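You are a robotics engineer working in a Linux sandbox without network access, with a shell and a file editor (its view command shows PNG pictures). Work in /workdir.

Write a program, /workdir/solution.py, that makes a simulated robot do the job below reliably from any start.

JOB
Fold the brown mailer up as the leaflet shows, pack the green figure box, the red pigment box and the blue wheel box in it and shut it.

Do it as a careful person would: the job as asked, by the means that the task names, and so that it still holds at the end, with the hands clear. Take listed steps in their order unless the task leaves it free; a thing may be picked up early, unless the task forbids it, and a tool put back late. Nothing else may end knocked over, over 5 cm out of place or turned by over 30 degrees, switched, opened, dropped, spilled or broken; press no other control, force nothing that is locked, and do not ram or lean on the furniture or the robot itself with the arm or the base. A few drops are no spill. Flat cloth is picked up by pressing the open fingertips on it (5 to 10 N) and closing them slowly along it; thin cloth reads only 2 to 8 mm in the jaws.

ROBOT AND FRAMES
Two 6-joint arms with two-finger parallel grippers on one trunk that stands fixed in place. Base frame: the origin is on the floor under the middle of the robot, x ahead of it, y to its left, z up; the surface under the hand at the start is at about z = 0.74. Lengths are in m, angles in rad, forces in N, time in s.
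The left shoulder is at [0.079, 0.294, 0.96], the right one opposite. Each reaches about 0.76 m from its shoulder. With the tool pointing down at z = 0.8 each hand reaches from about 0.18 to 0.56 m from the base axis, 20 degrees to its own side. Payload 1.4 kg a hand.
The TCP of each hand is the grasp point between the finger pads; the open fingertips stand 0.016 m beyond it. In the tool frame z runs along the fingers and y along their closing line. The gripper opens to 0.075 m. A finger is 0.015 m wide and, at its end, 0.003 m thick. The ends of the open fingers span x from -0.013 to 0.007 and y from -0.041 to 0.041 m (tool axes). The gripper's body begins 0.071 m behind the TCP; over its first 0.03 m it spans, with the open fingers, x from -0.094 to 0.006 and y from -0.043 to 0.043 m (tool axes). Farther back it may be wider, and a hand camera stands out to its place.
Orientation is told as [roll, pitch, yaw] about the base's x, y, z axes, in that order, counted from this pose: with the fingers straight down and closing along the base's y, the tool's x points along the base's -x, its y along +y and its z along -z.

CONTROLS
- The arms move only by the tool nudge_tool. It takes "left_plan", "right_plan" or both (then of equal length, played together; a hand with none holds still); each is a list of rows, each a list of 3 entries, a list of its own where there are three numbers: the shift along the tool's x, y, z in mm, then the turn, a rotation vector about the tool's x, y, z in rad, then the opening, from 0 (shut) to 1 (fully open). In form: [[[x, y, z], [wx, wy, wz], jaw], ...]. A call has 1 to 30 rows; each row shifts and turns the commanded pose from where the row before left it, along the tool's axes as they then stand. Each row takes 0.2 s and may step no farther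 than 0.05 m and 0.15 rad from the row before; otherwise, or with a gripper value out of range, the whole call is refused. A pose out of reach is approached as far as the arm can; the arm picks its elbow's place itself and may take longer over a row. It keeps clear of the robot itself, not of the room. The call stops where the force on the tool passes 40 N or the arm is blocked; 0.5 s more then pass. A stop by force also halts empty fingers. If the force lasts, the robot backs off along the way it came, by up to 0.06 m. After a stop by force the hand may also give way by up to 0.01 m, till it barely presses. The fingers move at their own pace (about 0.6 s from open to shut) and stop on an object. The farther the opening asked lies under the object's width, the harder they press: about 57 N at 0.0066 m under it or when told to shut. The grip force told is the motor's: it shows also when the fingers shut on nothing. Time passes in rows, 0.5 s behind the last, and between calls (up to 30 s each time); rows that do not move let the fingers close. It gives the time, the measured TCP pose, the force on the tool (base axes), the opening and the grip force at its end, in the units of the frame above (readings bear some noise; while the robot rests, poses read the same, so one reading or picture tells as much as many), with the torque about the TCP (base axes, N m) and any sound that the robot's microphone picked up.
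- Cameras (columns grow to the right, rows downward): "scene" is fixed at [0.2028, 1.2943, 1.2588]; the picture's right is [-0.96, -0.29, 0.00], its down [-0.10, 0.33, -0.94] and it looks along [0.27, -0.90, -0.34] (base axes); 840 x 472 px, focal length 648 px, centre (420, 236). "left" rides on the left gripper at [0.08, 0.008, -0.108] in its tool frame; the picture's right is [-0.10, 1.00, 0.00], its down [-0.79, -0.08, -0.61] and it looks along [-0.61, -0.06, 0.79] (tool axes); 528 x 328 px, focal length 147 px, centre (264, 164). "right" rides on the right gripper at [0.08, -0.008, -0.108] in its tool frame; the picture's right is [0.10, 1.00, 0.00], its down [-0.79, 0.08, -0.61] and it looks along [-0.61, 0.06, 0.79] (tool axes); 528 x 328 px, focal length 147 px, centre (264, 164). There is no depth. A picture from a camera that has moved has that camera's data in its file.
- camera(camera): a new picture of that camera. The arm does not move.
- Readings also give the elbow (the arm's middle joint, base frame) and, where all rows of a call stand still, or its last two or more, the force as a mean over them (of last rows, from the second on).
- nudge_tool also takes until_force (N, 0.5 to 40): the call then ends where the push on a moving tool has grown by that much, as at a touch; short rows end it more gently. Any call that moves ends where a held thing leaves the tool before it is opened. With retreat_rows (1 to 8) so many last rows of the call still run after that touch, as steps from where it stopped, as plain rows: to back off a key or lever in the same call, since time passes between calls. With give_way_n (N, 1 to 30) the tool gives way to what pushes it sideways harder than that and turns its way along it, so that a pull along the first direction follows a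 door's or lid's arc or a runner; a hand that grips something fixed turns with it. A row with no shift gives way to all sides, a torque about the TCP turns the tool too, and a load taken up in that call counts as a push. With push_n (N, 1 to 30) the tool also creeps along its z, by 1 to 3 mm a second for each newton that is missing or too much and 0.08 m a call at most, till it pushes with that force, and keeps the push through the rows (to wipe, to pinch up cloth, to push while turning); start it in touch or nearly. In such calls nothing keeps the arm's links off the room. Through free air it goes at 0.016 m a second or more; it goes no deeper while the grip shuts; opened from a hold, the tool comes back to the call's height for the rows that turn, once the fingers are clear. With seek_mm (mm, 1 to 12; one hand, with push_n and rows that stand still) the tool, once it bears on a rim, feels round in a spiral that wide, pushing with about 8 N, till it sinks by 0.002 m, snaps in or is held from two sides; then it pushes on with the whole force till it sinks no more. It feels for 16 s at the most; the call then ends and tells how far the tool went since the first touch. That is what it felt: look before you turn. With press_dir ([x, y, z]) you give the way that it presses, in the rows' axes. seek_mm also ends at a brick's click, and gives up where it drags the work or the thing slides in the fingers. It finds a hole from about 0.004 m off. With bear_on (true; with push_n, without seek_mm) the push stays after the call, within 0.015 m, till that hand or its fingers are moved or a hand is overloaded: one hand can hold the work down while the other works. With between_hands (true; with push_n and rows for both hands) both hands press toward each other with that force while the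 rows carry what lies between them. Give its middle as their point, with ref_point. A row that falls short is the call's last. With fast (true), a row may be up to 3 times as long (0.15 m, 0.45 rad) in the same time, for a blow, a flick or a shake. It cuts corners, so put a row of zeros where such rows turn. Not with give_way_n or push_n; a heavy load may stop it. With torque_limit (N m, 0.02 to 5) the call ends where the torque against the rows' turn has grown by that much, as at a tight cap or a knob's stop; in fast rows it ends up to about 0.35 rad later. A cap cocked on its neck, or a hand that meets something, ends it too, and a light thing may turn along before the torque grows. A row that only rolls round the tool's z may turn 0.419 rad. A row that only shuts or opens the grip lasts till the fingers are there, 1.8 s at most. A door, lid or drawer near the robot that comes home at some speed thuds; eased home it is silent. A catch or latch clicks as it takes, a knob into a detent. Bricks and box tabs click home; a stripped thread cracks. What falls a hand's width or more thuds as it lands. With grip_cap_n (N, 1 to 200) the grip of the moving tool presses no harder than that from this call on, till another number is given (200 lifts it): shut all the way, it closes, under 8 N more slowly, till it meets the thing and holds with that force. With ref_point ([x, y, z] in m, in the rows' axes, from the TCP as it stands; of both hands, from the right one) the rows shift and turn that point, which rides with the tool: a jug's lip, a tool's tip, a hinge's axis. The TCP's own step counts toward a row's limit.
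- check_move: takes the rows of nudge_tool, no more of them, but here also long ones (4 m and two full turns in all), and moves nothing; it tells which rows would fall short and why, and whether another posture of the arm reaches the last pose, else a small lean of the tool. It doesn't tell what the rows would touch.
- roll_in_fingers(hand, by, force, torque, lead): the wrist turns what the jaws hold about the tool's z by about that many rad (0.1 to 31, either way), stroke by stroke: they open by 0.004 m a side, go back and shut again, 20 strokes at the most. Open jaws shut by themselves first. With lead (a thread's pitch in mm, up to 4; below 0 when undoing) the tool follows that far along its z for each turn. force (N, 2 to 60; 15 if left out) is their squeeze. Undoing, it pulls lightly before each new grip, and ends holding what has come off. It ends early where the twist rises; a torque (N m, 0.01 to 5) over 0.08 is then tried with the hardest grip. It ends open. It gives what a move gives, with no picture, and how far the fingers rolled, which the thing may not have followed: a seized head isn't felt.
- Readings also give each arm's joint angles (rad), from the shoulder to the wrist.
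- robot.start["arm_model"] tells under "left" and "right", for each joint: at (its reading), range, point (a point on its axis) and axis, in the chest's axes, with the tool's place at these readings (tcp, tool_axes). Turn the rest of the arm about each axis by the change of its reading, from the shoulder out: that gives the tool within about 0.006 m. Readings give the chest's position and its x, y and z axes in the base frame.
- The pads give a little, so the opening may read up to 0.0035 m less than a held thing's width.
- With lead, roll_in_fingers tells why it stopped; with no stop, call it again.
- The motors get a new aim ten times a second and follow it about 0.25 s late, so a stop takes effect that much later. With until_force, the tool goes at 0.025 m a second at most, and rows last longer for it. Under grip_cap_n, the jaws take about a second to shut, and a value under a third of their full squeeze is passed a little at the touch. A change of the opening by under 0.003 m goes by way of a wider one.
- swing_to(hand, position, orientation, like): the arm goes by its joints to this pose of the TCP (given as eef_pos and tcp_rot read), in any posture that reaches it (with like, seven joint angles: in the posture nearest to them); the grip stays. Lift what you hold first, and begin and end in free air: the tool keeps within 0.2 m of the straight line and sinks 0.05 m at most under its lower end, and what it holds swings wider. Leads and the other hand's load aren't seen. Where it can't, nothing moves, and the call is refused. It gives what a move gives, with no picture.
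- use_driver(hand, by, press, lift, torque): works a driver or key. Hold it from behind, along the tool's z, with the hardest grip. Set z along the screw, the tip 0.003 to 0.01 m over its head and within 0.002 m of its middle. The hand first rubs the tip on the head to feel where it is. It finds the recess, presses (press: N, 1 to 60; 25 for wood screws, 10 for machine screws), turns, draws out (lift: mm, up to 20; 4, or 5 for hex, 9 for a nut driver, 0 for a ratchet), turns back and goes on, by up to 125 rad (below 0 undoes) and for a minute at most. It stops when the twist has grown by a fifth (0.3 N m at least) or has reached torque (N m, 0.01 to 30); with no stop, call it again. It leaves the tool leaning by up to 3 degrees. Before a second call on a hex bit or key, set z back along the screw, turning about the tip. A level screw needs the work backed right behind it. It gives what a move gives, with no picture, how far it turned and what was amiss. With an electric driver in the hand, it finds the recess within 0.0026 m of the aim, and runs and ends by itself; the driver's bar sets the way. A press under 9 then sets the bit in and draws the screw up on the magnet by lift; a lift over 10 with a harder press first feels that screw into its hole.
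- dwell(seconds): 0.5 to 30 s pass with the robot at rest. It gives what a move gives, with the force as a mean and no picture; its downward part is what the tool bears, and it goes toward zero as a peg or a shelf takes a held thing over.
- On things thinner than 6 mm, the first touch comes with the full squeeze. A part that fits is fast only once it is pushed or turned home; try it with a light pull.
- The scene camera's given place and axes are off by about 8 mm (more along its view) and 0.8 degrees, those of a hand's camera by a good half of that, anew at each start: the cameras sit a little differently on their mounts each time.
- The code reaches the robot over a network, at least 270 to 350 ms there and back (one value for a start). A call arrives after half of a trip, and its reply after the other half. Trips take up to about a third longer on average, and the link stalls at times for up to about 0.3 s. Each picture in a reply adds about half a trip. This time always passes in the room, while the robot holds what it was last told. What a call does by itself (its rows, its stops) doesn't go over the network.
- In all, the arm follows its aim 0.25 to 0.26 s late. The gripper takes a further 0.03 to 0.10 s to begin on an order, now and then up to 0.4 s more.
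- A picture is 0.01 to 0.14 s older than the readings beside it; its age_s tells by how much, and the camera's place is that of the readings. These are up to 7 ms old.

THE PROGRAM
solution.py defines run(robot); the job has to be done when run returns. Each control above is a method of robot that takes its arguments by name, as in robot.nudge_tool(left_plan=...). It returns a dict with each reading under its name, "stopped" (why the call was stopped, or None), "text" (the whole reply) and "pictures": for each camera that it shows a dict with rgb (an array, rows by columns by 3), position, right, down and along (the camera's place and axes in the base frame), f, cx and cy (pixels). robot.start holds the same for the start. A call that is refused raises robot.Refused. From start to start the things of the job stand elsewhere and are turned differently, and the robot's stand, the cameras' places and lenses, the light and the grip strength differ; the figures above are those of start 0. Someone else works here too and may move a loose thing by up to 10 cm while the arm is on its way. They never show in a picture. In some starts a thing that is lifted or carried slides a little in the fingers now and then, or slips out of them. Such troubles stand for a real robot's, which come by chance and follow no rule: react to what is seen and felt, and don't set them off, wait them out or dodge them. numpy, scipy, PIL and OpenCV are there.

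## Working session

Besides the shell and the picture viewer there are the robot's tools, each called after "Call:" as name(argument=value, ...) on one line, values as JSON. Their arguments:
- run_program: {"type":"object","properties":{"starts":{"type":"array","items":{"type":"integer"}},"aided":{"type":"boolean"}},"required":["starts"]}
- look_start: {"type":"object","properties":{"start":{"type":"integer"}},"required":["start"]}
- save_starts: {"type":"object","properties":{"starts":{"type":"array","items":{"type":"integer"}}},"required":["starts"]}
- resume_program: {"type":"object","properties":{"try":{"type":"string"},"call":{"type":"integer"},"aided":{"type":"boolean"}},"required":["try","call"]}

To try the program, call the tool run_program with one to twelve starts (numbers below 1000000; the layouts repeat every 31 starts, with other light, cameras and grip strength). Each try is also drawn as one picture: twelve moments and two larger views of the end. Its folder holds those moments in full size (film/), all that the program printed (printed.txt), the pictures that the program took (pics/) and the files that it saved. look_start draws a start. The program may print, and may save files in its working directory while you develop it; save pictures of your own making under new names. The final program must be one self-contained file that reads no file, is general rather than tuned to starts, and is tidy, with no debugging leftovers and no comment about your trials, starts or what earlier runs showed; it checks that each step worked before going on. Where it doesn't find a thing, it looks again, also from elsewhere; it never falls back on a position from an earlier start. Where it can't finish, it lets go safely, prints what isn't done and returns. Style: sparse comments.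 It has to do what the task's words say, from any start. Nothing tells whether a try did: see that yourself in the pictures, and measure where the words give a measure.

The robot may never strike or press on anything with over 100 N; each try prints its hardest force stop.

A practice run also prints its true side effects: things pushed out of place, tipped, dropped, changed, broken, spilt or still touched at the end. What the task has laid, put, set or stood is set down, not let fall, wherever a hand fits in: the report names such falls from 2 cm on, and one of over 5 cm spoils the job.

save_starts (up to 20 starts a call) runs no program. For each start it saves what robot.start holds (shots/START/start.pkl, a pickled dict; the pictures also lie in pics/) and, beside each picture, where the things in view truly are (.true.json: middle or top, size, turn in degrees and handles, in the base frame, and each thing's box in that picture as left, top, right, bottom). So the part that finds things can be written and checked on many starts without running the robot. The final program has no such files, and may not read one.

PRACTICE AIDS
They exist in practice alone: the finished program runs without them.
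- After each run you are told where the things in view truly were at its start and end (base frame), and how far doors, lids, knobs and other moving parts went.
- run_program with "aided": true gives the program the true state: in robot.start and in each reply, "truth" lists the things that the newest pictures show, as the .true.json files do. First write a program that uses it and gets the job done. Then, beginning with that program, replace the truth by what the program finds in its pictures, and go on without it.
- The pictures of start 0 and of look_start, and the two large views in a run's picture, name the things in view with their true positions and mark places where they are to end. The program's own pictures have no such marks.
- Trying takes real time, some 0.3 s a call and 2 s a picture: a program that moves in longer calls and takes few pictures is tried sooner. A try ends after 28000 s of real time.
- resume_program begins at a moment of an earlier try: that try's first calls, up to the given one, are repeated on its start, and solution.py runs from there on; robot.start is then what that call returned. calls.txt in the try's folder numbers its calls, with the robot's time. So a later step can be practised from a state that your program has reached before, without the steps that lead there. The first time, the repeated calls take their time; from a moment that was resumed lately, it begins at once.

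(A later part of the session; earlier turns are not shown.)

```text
truly, at the end (base frame, m): brown mailer right wall top middle [0.43, -0.095, 0.815], turned to 89.2 degrees (shut 90.0, open 0.0); brown mailer right front ear middle [0.393, -0.095, 0.779], turned to 89.6 degrees (shut 90.0, open 0.0); brown mailer right outer wall middle [0.43, -0.099, 0.778], turned to 89.6 degrees (shut 90.0, open 0.0); brown mailer right inner wall middle [0.43, -0.091, 0.779], turned to 90.2 degrees (shut 90.0, open 0.0); brown mailer left wall top middle [0.43, 0.105, 0.815], turned to 86.6 degrees (shut 90.0, open 0.0); brown mailer lid middle [0.43, 0.005, 0.812], turned to 91.2 degrees (shut 90.0, open 0.0); brown mailer left front ear middle [0.392, 0.105, 0.779], turned to 89.5 degrees (shut 90.0, open 0.0); brown mailer left outer wall middle [0.43, 0.108, 0.778], turned to 89.6 degrees (shut 90.0, open 0.0); brown mailer left lid wing middle [0.431, 0.097, 0.785], turned to 89.2 degrees (shut 90.0, open 0.0); brown mailer left inner wall middle [0.43, 0.101, 0.779], turned to 92.8 degrees (shut 90.0, open 0.0); brown mailer front wall middle [0.365, 0.005, 0.778], turned to 84.2 degrees (shut 90.0, open 0.0); brown mailer tuck flap middle [0.371, 0.005, 0.777], turned to 88.4 degrees (shut 90.0, open 0.0)
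truly, parts that move: brown mailer right inner wall turns from 90 (shut) to 0 (open) degrees: 0 at the start, 0 to 100 on the way, 90.2 at the end; brown mailer right front ear turns from 90 (shut) to 0 (open) degrees: -0 at the start, -0 to 162.4 on the way, 89.6 at the end; brown mailer right wall top turns from 90 (shut) to 0 (open) degrees: 0 at the start, 0 to 98.5 on the way, 89.2 at the end; brown mailer front wall turns from 90 (shut) to 0 (open) degrees: 0 at the start, 0 to 88.5 on the way, 84.2 at the end; brown mailer right outer wall turns from 90 (shut) to 0 (open) degrees: 0 at the start, 0 to 90.1 on the way, 89.6 at the end; brown mailer right back ear turns from 90 (shut) to 0 (open) degrees: 0 at the start, -29.2 to 167.8 on the way, 89.6 at the end; brown mailer back wall turns from 90 (shut) to 0 (open) degrees: -0 at the start, -0.1 to 148.6 on the way, 91 at the end; brown mailer right lid wing turns from 90 (shut) to 0 (open) degrees: 0 at the start, -10.3 to 158.2 on the way, 89.2 at the end
The mailer is folded, packed and shut.

start 128: the program ran to its end; ended at 1217 s after 518 calls; force stops 0; side effects: none; picture: runs/120_start128/film.png
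truly, at the start (base frame, m): brown mailer middle [0.413, 0.211, 0.741], turned -80.0 degrees; green figure box middle [0.447, -0.295, 0.748], turned 6.0 degrees; brown mailer inside top [0.417, 0.211, 0.743], turned -80.0 degrees; red pigment box middle [0.368, -0.121, 0.748], turned 42.0 degrees; blue wheel box middle [0.549, -0.106, 0.748], turned 60.0 degrees; brown mailer front wall middle [0.317, 0.194, 0.741], turned to 0.0 degrees (shut 90.0, open 0.0); brown mailer right front ear middle [0.339, 0.069, 0.741], turned to -0.0 degrees (shut 90.0, open 0.0); brown mailer right outer wall middle [0.436, 0.073, 0.741], turned to 0.0 degrees (shut 90.0, open 0.0); brown mailer left front ear middle [0.297, 0.32, 0.741], turned to -0.0 degrees (shut 90.0, open 0.0); brown mailer back wall middle [0.51, 0.227, 0.741], turned to -0.0 degrees (shut 90.0, open 0.0); brown mailer right inner wall middle [0.45, -0.005, 0.741], turned to 0.0 degrees (shut 90.0, open 0.0); brown mailer left outer wall middle [0.39, 0.349, 0.741], turned to 0.0 degrees (shut 90.0, open 0.0); brown mailer right wall top middle [0.443, 0.033, 0.741], turned to 0.0 degrees (shut 90.0, open 0.0); brown mailer right back ear middle [0.53, 0.101, 0.741], turned to 0.0 degrees (shut 90.0, open 0.0); brown mailer left wall top middle [0.383, 0.388, 0.741], turned to 0.0 degrees (shut 90.0, open 0.0); brown mailer left back ear middle [0.487, 0.353, 0.741], turned to 0.0 degrees (shut 90.0, open 0.0)
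truly, at the end (base frame, m): brown mailer right wall top middle [0.424, -0.099, 0.815], turned to 89.3 degrees (shut 90.0, open 0.0); brown mailer right outer wall middle [0.424, -0.103, 0.778], turned to 89.6 degrees (shut 90.0, open 0.0); brown mailer right inner wall middle [0.424, -0.096, 0.779], turned to 90.2 degrees (shut 90.0, open 0.0); brown mailer left wall top middle [0.423, 0.101, 0.815], turned to 85.3 degrees (shut 90.0, open 0.0); brown mailer lid middle [0.424, 0.001, 0.812], turned to 91.2 degrees (shut 90.0, open 0.0); brown mailer left front ear middle [0.385, 0.101, 0.779], turned to 89.5 degrees (shut 90.0, open 0.0); brown mailer left outer wall middle [0.423, 0.104, 0.778], turned to 89.6 degrees (shut 90.0, open 0.0); brown mailer left lid wing middle [0.424, 0.093, 0.785], turned to 89.2 degrees (shut 90.0, open 0.0); brown mailer left inner wall middle [0.423, 0.097, 0.779], turned to 94.1 degrees (shut 90.0, open 0.0); brown mailer front wall middle [0.358, 0.001, 0.778], turned to 84.2 degrees (shut 90.0, open 0.0); brown mailer tuck flap middle [0.364, 0.001, 0.777], turned to 88.4 degrees (shut 90.0, open 0.0)
truly, parts that move: brown mailer front wall turns from 90 (shut) to 0 (open) degrees: 0 at the start, 0 to 88 on the way, 84.2 at the end; brown mailer right front ear turns from 90 (shut) to 0 (open) degrees: -0 at the start, -0 to 168 on the way, 89.6 at the end; brown mailer right outer wall turns from 90 (shut) to 0 (open) degrees: 0 at the start, -0.1 to 90.1 on the way, 89.6 at the end; brown mailer left front ear turns from 90 (shut) to 0 (open) degrees: -0 at the start, -0 to 163.3 on the way, 89.5 at the end; brown mailer back wall turns from 90 (shut) to 0 (open) degrees: -0 at the start, -0.1 to 147.2 on the way,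 91 at the end; brown mailer right inner wall turns from 90 (shut) to 0 (open) degrees: 0 at the start, 0 to 104.4 on the way, 90.2 at the end; brown mailer left outer wall turns from 90 (shut) to 0 (open) degrees: 0 at the start, 0 to 90.3 on the way, 89.6 at the end; brown mailer right wall top turns from 90 (shut) to 0 (open) degrees: 0 at the start, 0 to 98.6 on the way, 89.3 at the end
The mailer is folded, packed and shut.

start 129: the program ran to its end; ended at 1261 s after 544 calls; force stops 0; side effects: none; picture: runs/120_start129/film.png
truly, at the start (base frame, m): brown mailer middle [0.283, 0.191, 0.741], turned -79.0 degrees; green figure box middle [0.374, -0.165, 0.748], turned 175.0 degrees; brown mailer inside top [0.287, 0.192, 0.743], turned -79.0 degrees; red pigment box middle [0.354, -0.29, 0.748], turned 137.0 degrees; blue wheel box middle [0.514, -0.237, 0.748], turned 81.0 degrees; brown mailer right front ear middle [0.214, 0.047, 0.741], turned to -0.0 degrees (shut 90.0, open 0.0); brown mailer right outer wall middle [0.311, 0.054, 0.741], turned to 0.0 degrees (shut 90.0, open 0.0); brown mailer right wall top middle [0.319, 0.015, 0.741], turned to 0.0 degrees (shut 90.0, open 0.0); brown mailer front wall middle [0.187, 0.172, 0.741], turned to 0.0 degrees (shut 90.0, open 0.0); brown mailer right inner wall middle [0.327, -0.024, 0.741], turned to 0.0 degrees (shut 90.0, open 0.0); brown mailer right back ear middle [0.403, 0.085, 0.741], turned to 0.0 degrees (shut 90.0, open 0.0); brown mailer back wall middle [0.379, 0.211, 0.741], turned to -0.0 degrees (shut 90.0, open 0.0); brown mailer left front ear middle [0.163, 0.297, 0.741], turned to -0.0 degrees (shut 90.0, open 0.0); brown mailer right lid wing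 middle [0.497, 0.113, 0.741], turned to 0.0 degrees (shut 90.0, open 0.0); brown mailer left outer wall middle [0.255, 0.328, 0.741], turned to 0.0 degrees (shut 90.0, open 0.0); brown mailer lid middle [0.474, 0.23, 0.741], turned to -0.0 degrees (shut 90.0, open 0.0)
truly, at the end (base frame, m): brown mailer right wall top middle [0.458, -0.096, 0.815], turned to 88.8 degrees (shut 90.0, open 0.0); brown mailer right outer wall middle [0.458, -0.099, 0.778], turned to 89.6 degrees (shut 90.0, open 0.0); brown mailer right inner wall middle [0.457, -0.092, 0.779], turned to 90.7 degrees (shut 90.0, open 0.0); brown mailer left wall top middle [0.411, 0.099, 0.815], turned to 88.0 degrees (shut 90.0, open 0.0); brown mailer lid middle [0.434, 0.002, 0.812], turned to 91.2 degrees (shut 90.0, open 0.0); brown mailer left outer wall middle [0.41, 0.103, 0.778], turned to 89.6 degrees (shut 90.0, open 0.0); brown mailer front wall middle [0.371, -0.013, 0.778], turned to 84.2 degrees (shut 90.0, open 0.0); brown mailer tuck flap middle [0.377, -0.012, 0.777], turned to 88.4 degrees (shut 90.0, open 0.0); brown mailer left front ear middle [0.375, 0.091, 0.779], turned to 89.6 degrees (shut 90.0, open 0.0); brown mailer left lid wing middle [0.414, 0.092, 0.785], turned to 89.2 degrees (shut 90.0, open 0.0); brown mailer left inner wall middle [0.412, 0.096, 0.779], turned to 91.4 degrees (shut 90.0, open 0.0); brown mailer back wall middle [0.493, 0.016, 0.778], turned to 91.0 degrees (shut 90.0, open 0.0)
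truly, parts that move: brown mailer right front ear turns from 90 (shut) to 0 (open) degrees: -0 at the start, -0 to 168.4 on the way, 89.6 at the end; brown mailer right outer wall turns from 90 (shut) to 0 (open) degrees: 0 at the start, 0 to 90 on the way, 89.6 at the end; brown mailer right wall top turns from 90 (shut) to 0 (open) degrees: 0 at the start, -0.1 to 98.3 on the way, 88.8 at the end; brown mailer front wall turns from 90 (shut) to 0 (open) degrees: 0 at the start, 0 to 88.1 on the way, 84.2 at the end; brown mailer right inner wall turns from 90 (shut) to 0 (open) degrees: 0 at the start, 0 to 109.6 on the way, 90.7 at the end; brown mailer right back ear turns from 90 (shut) to 0 (open) degrees: 0 at the start, -26.4 to 164.7 on the way, 89.6 at the end; brown mailer back wall turns from 90 (shut) to 0 (open) degrees: -0 at the start, -0.1 to 147.4 on the way, 91 at the end; brown mailer left front ear turns from 90 (shut) to 0 (open) degrees: -0 at the start, -0 to 169 on the way, 89.6 at the end
Could not shut the lid: the tuck flap is not behind the front wall
The mailer is folded, packed and shut.

start 130: the program ran to its end; ended at 1199 s after 498 calls; force stops 0; side effects: none; picture: runs/120_start130/film.png
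truly, at the start (base frame, m): brown mailer middle [0.418, 0.158, 0.741], turned -106.0 degrees; green figure box middle [0.281, -0.315, 0.748], turned 66.0 degrees; brown mailer inside top [0.422, 0.156, 0.743], turned -106.0 degrees; red pigment box middle [0.713, -0.136, 0.748], turned 37.0 degrees; blue wheel box middle [0.578, -0.165, 0.748], turned -66.0 degrees; brown mailer right front ear middle [0.291, 0.061, 0.741], turned to -0.0 degrees (shut 90.0, open 0.0); brown mailer right outer wall middle [0.38, 0.023, 0.741], turned to 0.0 degrees (shut 90.0, open 0.0); brown mailer front wall middle [0.324, 0.184, 0.741], turned to 0.0 degrees (shut 90.0, open 0.0); brown mailer right wall top middle [0.369, -0.015, 0.741], turned to 0.0 degrees (shut 90.0, open 0.0); brown mailer right inner wall middle [0.359, -0.053, 0.741], turned to 0.0 degrees (shut 90.0, open 0.0); brown mailer right back ear middle [0.477, 0.008, 0.741], turned to 0.0 degrees (shut 90.0, open 0.0); brown mailer back wall middle [0.513, 0.131, 0.741], turned to -0.0 degrees (shut 90.0, open 0.0); brown mailer left front ear middle [0.36, 0.307, 0.741], turned to -0.0 degrees (shut 90.0, open 0.0); brown mailer left outer wall middle [0.457, 0.292, 0.741], turned to 0.0 degrees (shut 90.0, open 0.0); brown mailer right lid wing middle [0.573, -0.011, 0.741], turned to 0.0 degrees (shut 90.0, open 0.0); brown mailer left back ear middle [0.546, 0.254, 0.741], turned to 0.0 degrees (shut 90.0, open 0.0)
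truly, at the end (base frame, m): brown mailer right wall top middle [0.424, -0.093, 0.815], turned to 87.9 degrees (shut 90.0, open 0.0); brown mailer right front ear middle [0.386, -0.094, 0.779], turned to 89.6 degrees (shut 90.0, open 0.0); brown mailer right outer wall middle [0.424, -0.097, 0.778], turned to 89.6 degrees (shut 90.0, open 0.0); brown mailer right inner wall middle [0.424, -0.09, 0.779], turned to 91.6 degrees (shut 90.0, open 0.0); brown mailer left wall top middle [0.421, 0.107, 0.815], turned to 87.0 degrees (shut 90.0, open 0.0); brown mailer lid middle [0.422, 0.007, 0.812], turned to 91.2 degrees (shut 90.0, open 0.0); brown mailer left front ear middle [0.383, 0.106, 0.779], turned to 89.6 degrees (shut 90.0, open 0.0); brown mailer left outer wall middle [0.421, 0.11, 0.778], turned to 89.6 degrees (shut 90.0, open 0.0); brown mailer left lid wing middle [0.422, 0.099, 0.785], turned to 89.2 degrees (shut 90.0, open 0.0); brown mailer left inner wall middle [0.421, 0.103, 0.779], turned to 92.4 degrees (shut 90.0, open 0.0); brown mailer front wall middle [0.357, 0.006, 0.778], turned to 84.1 degrees (shut 90.0, open 0.0); brown mailer tuck flap middle [0.363, 0.006, 0.777], turned to 88.4 degrees (shut 90.0, open 0.0)
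truly, parts that move: brown mailer right front ear turns from 90 (shut) to 0 (open) degrees: -0 at the start, -0 to 168.9 on the way, 89.6 at the end; brown mailer right outer wall turns from 90 (shut) to 0 (open) degrees: 0 at the start, 0 to 90.1 on the way, 89.6 at the end; brown mailer front wall turns from 90 (shut) to 0 (open) degrees: 0 at the start, 0 to 89.1 on the way, 84.1 at the end; brown mailer right wall top turns from 90 (shut) to 0 (open) degrees: 0 at the start, 0 to 89.6 on the way, 87.9 at the end; brown mailer right inner wall turns from 90 (shut) to 0 (open) degrees: 0 at the start, 0 to 110.7 on the way, 91.6 at the end; brown mailer right back ear turns from 90 (shut) to 0 (open) degrees: 0 at the start, -28.4 to 172 on the way, 89.6 at the end; brown mailer back wall turns from 90 (shut) to 0 (open) degrees: -0 at the start, -0.1 to 148.3 on the way, 91 at the end; brown mailer left front ear turns from 90 (shut) to 0 (open) degrees: -0 at the start, -0 to 166 on the way, 89.6 at the end
The mailer is folded, packed and shut.

start 131: the program ran to its end; ended at 1068 s after 474 calls; force stops 0; side effects: none; picture: runs/120_start131/film.png
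truly, at the start (base frame, m): brown mailer middle [0.433, 0.143, 0.741], turned -76.0 degrees; green figure box middle [0.447, -0.318, 0.748], turned 92.0 degrees; brown mailer inside top [0.437, 0.144, 0.743], turned -76.0 degrees; red pigment box middle [0.383, -0.138, 0.748], turned -80.0 degrees; blue wheel box middle [0.516, -0.161, 0.748], turned -153.0 degrees; brown mailer front wall middle [0.338, 0.119, 0.741], turned to 0.0 degrees (shut 90.0, open 0.0); brown mailer right front ear middle [0.37, -0.004, 0.741], turned to -0.0 degrees (shut 90.0, open 0.0); brown mailer right inner wall middle [0.487, -0.069, 0.741], turned to 0.0 degrees (shut 90.0, open 0.0); brown mailer left front ear middle [0.308, 0.243, 0.741], turned to -0.0 degrees (shut 90.0, open 0.0); brown mailer right wall top middle [0.477, -0.031, 0.741], turned to 0.0 degrees (shut 90.0, open 0.0); brown mailer right outer wall middle [0.467, 0.007, 0.741], turned to 0.0 degrees (shut 90.0, open 0.0); brown mailer left outer wall middle [0.398, 0.279, 0.741], turned to 0.0 degrees (shut 90.0, open 0.0); brown mailer left wall top middle [0.388, 0.317, 0.741], turned to 0.0 degrees (shut 90.0, open 0.0); brown mailer back wall middle [0.528, 0.167, 0.741], turned to -0.0 degrees (shut 90.0, open 0.0); brown mailer right back ear middle [0.558, 0.043, 0.741], turned to 0.0 degrees (shut 90.0, open 0.0); brown mailer left inner wall middle [0.379, 0.355, 0.741], turned to 0.0 degrees (shut 90.0, open 0.0)
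truly, at the end (base frame, m): brown mailer right wall top middle [0.423, -0.101, 0.815], turned to 86.9 degrees (shut 90.0, open 0.0); brown mailer right front ear middle [0.385, -0.101, 0.779], turned to 89.6 degrees (shut 90.0, open 0.0); brown mailer right outer wall middle [0.423, -0.104, 0.778], turned to 89.6 degrees (shut 90.0, open 0.0); brown mailer right inner wall middle [0.423, -0.097, 0.779], turned to 92.5 degrees (shut 90.0, open 0.0); brown mailer left wall top middle [0.418, 0.1, 0.815], turned to 86.0 degrees (shut 90.0, open 0.0); brown mailer lid middle [0.421, 0.0, 0.812], turned to 91.2 degrees (shut 90.0, open 0.0); brown mailer left front ear middle [0.381, 0.099, 0.779], turned to 89.6 degrees (shut 90.0, open 0.0); brown mailer left outer wall middle [0.418, 0.103, 0.778], turned to 89.6 degrees (shut 90.0, open 0.0); brown mailer left lid wing middle [0.42, 0.092, 0.785], turned to 89.2 degrees (shut 90.0, open 0.0); brown mailer left inner wall middle [0.418, 0.096, 0.779], turned to 93.4 degrees (shut 90.0, open 0.0); brown mailer front wall middle [0.355, -0.002, 0.778], turned to 84.0 degrees (shut 90.0, open 0.0); brown mailer tuck flap middle [0.362, -0.002, 0.777], turned to 88.4 degrees (shut 90.0, open 0.0)
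truly, parts that move: brown mailer front wall turns from 90 (shut) to 0 (open) degrees: 0 at the start, -0.9 to 90.4 on the way, 84 at the end; brown mailer right front ear turns from 90 (shut) to 0 (open) degrees: -0 at the start, -0 to 168.6 on the way, 89.6 at the end; brown mailer right inner wall turns from 90 (shut) to 0 (open) degrees: 0 at the start, 0 to 111.8 on the way, 92.5 at the end; brown mailer left front ear turns from 90 (shut) to 0 (open) degrees: -0 at the start, -0 to 167.7 on the way, 89.6 at the end; brown mailer right wall top turns from 90 (shut) to 0 (open) degrees: 0 at the start, 0 to 89.6 on the way, 86.9 at the end; brown mailer right outer wall turns from 90 (shut) to 0 (open) degrees: 0 at the start, 0 to 90.1 on the way, 89.6 at the end; brown mailer left outer wall turns from 90 (shut) to 0 (open) degrees: 0 at the start, 0 to 90.3 on the way, 89.6 at the end; brown mailer left wall top turns from 90 (shut) to 0 (open) degrees: 0 at the start, -0.3 to 89.8 on the way, 86 at the end
The mailer is folded, packed and shut.
```

```bash
cd /workdir; for d in runs/120_*; do echo "# $d"; cut -c1-200 $d/printed.txt; done
```

```text
# runs/120_start122
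The mailer is folded, packed and shut.
# runs/120_start123
The mailer is folded, packed and shut.
# runs/120_start124
Could not pack the boxes: the mailer does not look as expected
Could not pack the boxes: the mailer does not look as expected
Could not pack the boxes: the mailer does not look as expected
Could not pack the boxes: the mailer does not look as expected
Not done: pack the boxes; fold the lid's wings and tuck flap; shut the lid
# runs/120_start125
Could not slide the mailer into reach: a pose is out of the left arm's reach
Could not shut the lid: the tuck flap did not bend under
Could not shut the lid: an arm fell short
Could not shut the lid: the mailer does not look as expected
Could not shut the lid: the mailer does not look as expected
Not done: shut the lid
# runs/120_start126
The mailer is folded, packed and shut.
# runs/120_start127
The mailer is folded, packed and shut.
# runs/120_start128
The mailer is folded, packed and shut.
# runs/120_start129
Could not shut the lid: the tuck flap is not behind the front wall
The mailer is folded, packed and shut.
# runs/120_start130
The mailer is folded, packed and shut.
# runs/120_start131
The mailer is folded, packed and shut.
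```

```bash
cd /workdir && cat src/pack.py && cat src/shut.py && cat src/steps.py
```

```text
PACKING_PLACE = vec(0.412, -0.02, -112)


def over_tray(mailer, u, v, z, tilt, jaw):
    return box_grip(vec(*mailer.point(u, v, 0)[:2], mailer.place[2] + 180), tilt, jaw).raised(z)


def lies_in_tray(cell, name):
    cell.travel("right", over_tray(cell.mailer, -25, -10, 100, 10, 1.0), cell.mailer)
    view = cell.picture("right")
    spots = np.array([cell.mailer.point(u, v, 35) for u in range(-90, 91, 4) for v in range(-56, 57, 4)])
    return box_colour(name, view.sample(view.log, view.project(spots))).sum() * 16 > 0.2 * np.prod(BOXES[name])


def pack_box(cell, name, floor):
    """Carries a box round the lid and sets it down in the middle of the tray, floor mm above the table."""
    tilt = pick_box(cell, name, locate_boxes(cell, [name])[name], (10, 20, 30))
    jaw = cell.arms["right"].aim.jaw
    cell.travel("right", over_tray(cell.mailer, 225, 40, 65, tilt, jaw), cell.mailer)
    if holds_box(cell, name):
        cell.move({"right": [over_tray(cell.mailer, u, -10, 92, tilt, jaw) for u in (170, 15)]}, step=24)
    if holds_box(cell, name):
        down = over_tray(cell.observe(["right", "scene"]), 15, -2, floor, tilt, jaw)
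        free = down.but(jaw=(BOXES[name][1] + 7) / 75)
        cell.move({"right": [down.raised(90 - floor), down, down.pressing(2), free, free, free, free.raised(100 - floor)]}, step=10)


def pack_boxes(cell):
    rest(cell)
    hold_side(cell, "left", PACKING_PLACE)
    release(cell, "left", 70)
    rest(cell, ["left"])
    look_from_side(cell, "right", {})
    for name in BOXES:
        for _ in range(3):
            if name not in cell.packed and not lies_in_tray(cell, name):
                pack_box(cell, name, 3 + BOX_HEIGHT * len(cell.packed))
            elif name not in cell.packed:
                cell.packed.append(name)
        if name not in cell.packed:
            raise Trouble(f"the {name} is not in the tray")


LID_PLACE = vec(0.424, 0.0, -90)


def wing_stroke(mailer, hand, end=172):
    """The fingertip's way from behind a lid wing round to its front, folding it flat on the lid."""
    wing = hand + " lid wing"
    angles, outs, forwards = np.transpose(((0, 58, 2), (45, 50, 30), (90, 42, 46), (135, 25, 56), (172, 10, 58)))

    def behind(angle, w=142, gap=5):
        state = mailer.folded({wing: angle})
        R = attitude(mailer, hand, np.interp(angle, angles, outs), np.interp(angle, angles, forwards))
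        push = state.frame(wing)[1][:, 2] * np.interp(angle, (0, 50, 150, 172), (0, 2.5, 3, 6)) * (gap == 5)
        return within_reach(hand, Pose(state.on(wing, -SIDE[hand] * w, 209, -gap), R, force=push))

    start = mailer.angles[wing]
    return [behind(start, 180, 20), behind(start, 146, 16)] + [behind(angle) for angle in np.linspace(start, end, 11)]


def look_at_lid(cell, hand, creases):
    cell.travel(hand, finger(cell.mailer, hand, 190, 0, 175, 45, 20), cell.mailer)
    return cell.observe([hand, "scene"], creases, mm=10)


def hold_lid(cell):
    """The right hand takes the lid at its corner, stands it upright and turns the tray square to the robot."""
    mailer = look_at_lid(cell, "right", {"lid": (-50, 30)})
    close_on(cell, "right", "lid", pinch(mailer, "right", "lid", 68, 241, -25, -1), 60)
    stages = ((mailer.place, -5), (LID_PLACE, 0), (LID_PLACE, 20), (LID_PLACE, -3))
    carry_to(cell, "right", "lid", [Mailer.at(*place, mailer.angles).folded({"lid": lid}) for place, lid in stages], push=3)
    carry_to(cell, "right", "lid", [cell.mailer], push=6)


def hold_tuck(cell, hand):
    mailer = look_at_lid(cell, hand, {"tuck flap": (-15, 75)})
    pose = pinch(mailer, hand, "tuck flap", 66, 292, -12, -1)
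    close_on(cell, hand, "tuck flap", pose)
    cell.move({hand: pose.pressing(7)})


def fold_wing(cell, hand):
    wing = hand + " lid wing"
    mailer = look_at_lid(cell, hand, {wing: (-20, 110)})
    for enough in (85, 83, 80):
        stroke = wing_stroke(mailer, hand)
        cell.travel(hand, stroke[0], mailer)
        cell.move({hand: stroke + [stroke[-1].raised(0), stroke[-2].backed(70)]}, step=10)
        check_hold(cell, OTHER[hand])
        cell.mailer = mailer.folded({wing: 90})
        mailer = look_at_lid(cell, hand, {wing: (0, 100)})
        if mailer.angles[wing] > enough:
            return
    raise Trouble(f"the {wing} does not stay folded")


def bend_tuck(cell, hand):
    """Creases the held tuck flap; with the lid leaning back, the push down keeps the tray from tipping."""
    mailer = cell.mailer
    stages = ((-14, 9), (-29, 27), (-32, 104), (-24, 75), (0, 62))
    carry_to(cell, hand, "tuck flap", [mailer.folded({"lid": lid, "tuck flap": tuck}) for lid, tuck in stages], push=10)
    release(cell, hand)
    if look_at_lid(cell, hand, {"tuck flap": (0, 90)}).angles["tuck flap"] < 30:
        raise Trouble("the tuck flap does not stay bent")


def fold_lid_flaps(cell):
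    hold_lid(cell)
    if cell.mailer.angles["left lid wing"] < 85:
        fold_wing(cell, "left")
    hold_tuck(cell, "left")
    release(cell, "right")
    if cell.mailer.angles["right lid wing"] < 85:
        fold_wing(cell, "right")
    rest(cell, ["right"])
    bend_tuck(cell, "left")
    rest(cell, ["left"])


def on_tuck(mailer, lid, tuck, gap=5):
    tip = mailer.folded({"lid": lid, "tuck flap": tuck}).on("tuck flap", 0, 299, -gap)
    return within_reach("right", Pose(tip, attitude(mailer, "right", 32, np.interp(lid + tuck, (70, 120, 170), (25, 35, 52)))))


def on_lid(mailer, lid, along, push=0.0, drag=0.0, gap=4):
    state = mailer.folded({"lid": lid})
    force = state.frame("lid")[1] @ vec(0, drag, push)
    return within_reach("left", Pose(state.on("lid", 0, 134 + along, -gap), attitude(mailer, "left", 40, 2), force=force))


def steered(cell, pose):
    """The pose with the force added that the right fingertip has been lacking so far."""
    arm = cell.arms["right"]
    return pose.but(force=np.clip(arm.aim.force + 200 * (arm.aim.tip - arm.pose.tip), -7, 7))


def watch_tuck(cell, lid, tuck):
    cell.mailer = cell.mailer.folded({"lid": lid, "tuck flap": tuck})
    return cell.observe(["left", "right", "scene"], {"lid": (20, 85), "tuck flap": (40, 125)}, mm=10)


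def turn_tuck_under(cell):
    """The right fingertip draws the lid halfway down and bends the tuck flap under; the left keeps the tray from sliding."""
    mailer = cell.mailer
    start = mailer.angles["lid"], mailer.angles["tuck flap"]
    lid = max(start[0], 42)
    cell.travel("right", on_tuck(mailer, *start, gap=30), mailer)
    cell.move({"right": [on_tuck(mailer, *stage).pressing(1) for stage in np.linspace(start, (lid, start[1] + 12), 5)]}, step=8)
    cell.mailer = mailer.folded({"lid": lid, "tuck flap": start[1] + 12})
    cell.travel("left", on_lid(mailer, lid, 14, gap=25), cell.mailer)
    cell.move({"left": [on_lid(mailer, lid, 12), on_lid(mailer, lid, 12, 3.5, -1)]}, step=8)
    lid = max(lid - 6, 42)
    for tucks in ((80, 92, 102, 108), (108, 110), (112, 114)):
        for tuck in tucks:
            cell.move({"right": steered(cell, on_tuck(mailer, lid, tuck)), "left": on_lid(mailer, lid + 2, 12, 5.5)}, step=8)
        mailer = watch_tuck(cell, lid, 105)
        if mailer.angles["tuck flap"] > 100:
            return mailer
    raise Trouble("the tuck flap did not bend under")


def tuck_in(cell):
    """Lowers the lid with the tuck flap held bent until it is behind the front wall."""
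    mailer = turn_tuck_under(cell)
    for lid, along in zip(np.linspace(min(mailer.angles["lid"], 52), 65, 5)[1:], (20, 32, 44, 54)):
        cell.move({"right": steered(cell, on_tuck(mailer, lid, 108)), "left": on_lid(mailer, lid, along, 4.3, 2.5)}, step=6)
    mailer = watch_tuck(cell, 65, 105)
    if mailer.on("tuck flap", 0, 320) @ mailer.axes[:, 1] < mailer.on("front wall", 0, -134) @ mailer.axes[:, 1]:
        raise Trouble("the tuck flap is not behind the front wall")
    cell.move({"right": [on_tuck(mailer, 65, 100), on_tuck(mailer, 60, 95, gap=12)],
               "left": [on_lid(mailer, 72, 54, 6, 1), on_lid(mailer, 80, 54, 8)]}, step=6)


def shut_lid(cell):
    lid = look_at_lid(cell, "right", {"lid": (-20, 92), "tuck flap": (0, 95)}).angles["lid"]
    if lid < 72:
        tuck_in(cell)
    else:
        cell.travel("left", on_lid(cell.mailer, lid, 54, gap=25), cell.mailer)
    cell.move({"right": cell.arms["right"].aim.raised(40), "left": [on_lid(cell.mailer, 90, 54, 11)] * 3}, step=8)
    lift_off(cell, "left", 40)
    cell.mailer = cell.mailer.folded({"lid": 90, "tuck flap": 90, "left lid wing": 90, "right lid wing": 90})
    for hand in HANDS:
        angles = look_at_lid(cell, hand, {"lid": (20, 95), "tuck flap": (0, 100), hand + " lid wing": (0, 95)}).angles
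        rest(cell, [hand])
        if angles["lid"] < 83 or min(angles["tuck flap"], angles[hand + " lid wing"]) < 45:
            raise Trouble("the lid is not shut with its flaps inside")


STEPS = (("find the mailer", survey), ("move the boxes aside", clear_boxes), ("slide the mailer into reach", place_blank),
         ("fold the back wall up", fold_back_wall), ("fold the front wall up", fold_front_wall),
         ("fold and lock the right side", build_right_side), ("fold and lock the left side", build_left_side),
         ("pack the boxes", pack_boxes), ("fold the lid's wings and tuck flap", fold_lid_flaps), ("shut the lid", shut_lid))
CREASE_SPANS = {"back wall": (0, 95), "front wall": (0, 88), "lid": (-55, 92), "tuck flap": (-15, 100), "outer wall": (0, 90),
                "inner wall": (0, 100), "wall top": (0, 90), "front ear": (-30, 110), "back ear": (-30, 110), "lid wing": (0, 100)}
ATTEMPTS = 4


def put_box_back(cell):
    arm, down = cell.arms["right"], cell.picked_at
    if down is not None and abs(arm.aim.jaw - down.jaw) < 1e-6 and arm.pose.jaw > down.jaw + 0.04:
        cell.travel("right", down.raised(50), cell.mailer)
        cell.move({"right": [down] * 2 + [down.but(jaw=1.0)] * 2}, step=12)


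def let_go(cell):
    """Frees both hands, a holding one last, and brings them to rest."""
    with suppress(Trouble, cell.robot.Refused):
        put_box_back(cell)
    for hand in sorted(HANDS, key=lambda hand: hand in cell.holds):
        arm = cell.arms[hand]
        with suppress(Trouble, cell.robot.Refused):
            release(cell, hand, 60, min(1.0, arm.pose.jaw + 0.4) if arm.gap > 0.001 else 0.0)
        with suppress(Trouble, cell.robot.Refused):
            rest(cell, [hand])
    cell.holds.clear()


def take_stock(cell):
    """Measures the mailer's place and every crease that can still move."""
    rest(cell)
    cell.mailer = Mailer.at(*cell.mailer.place, cell.mailer.angles)
    spans = {name: span for name in PANELS for kind, span in CREASE_SPANS.items() if name.endswith(kind) and name not in cell.locked}
    cell.observe(["scene", "left", "right"], {name: span for name, span in spans.items() if name in CREASE_SPANS}, mm=15, degrees=8)
    for hand in HANDS:
        look_at_lid(cell, hand, {name: span for name, span in spans.items() if name.startswith(hand)})
        rest(cell, [hand])


def attempt(cell, task, step):
    for count in range(ATTEMPTS):
        try:
            if count and step not in (survey, clear_boxes, place_blank):
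                take_stock(cell)
            step(cell)
            return True
        except (Trouble, cell.robot.Refused) as trouble:
            print(f"Could not {task}: {trouble}")
            let_go(cell)
    return False


def run(robot):
    cell = Cell(robot)
    for number, (task, step) in enumerate(STEPS):
        if not attempt(cell, task, step):
            print("Not done: " + "; ".join(task for task, _ in STEPS[number:]))
            return
    print("The mailer is folded, packed and shut.")
```

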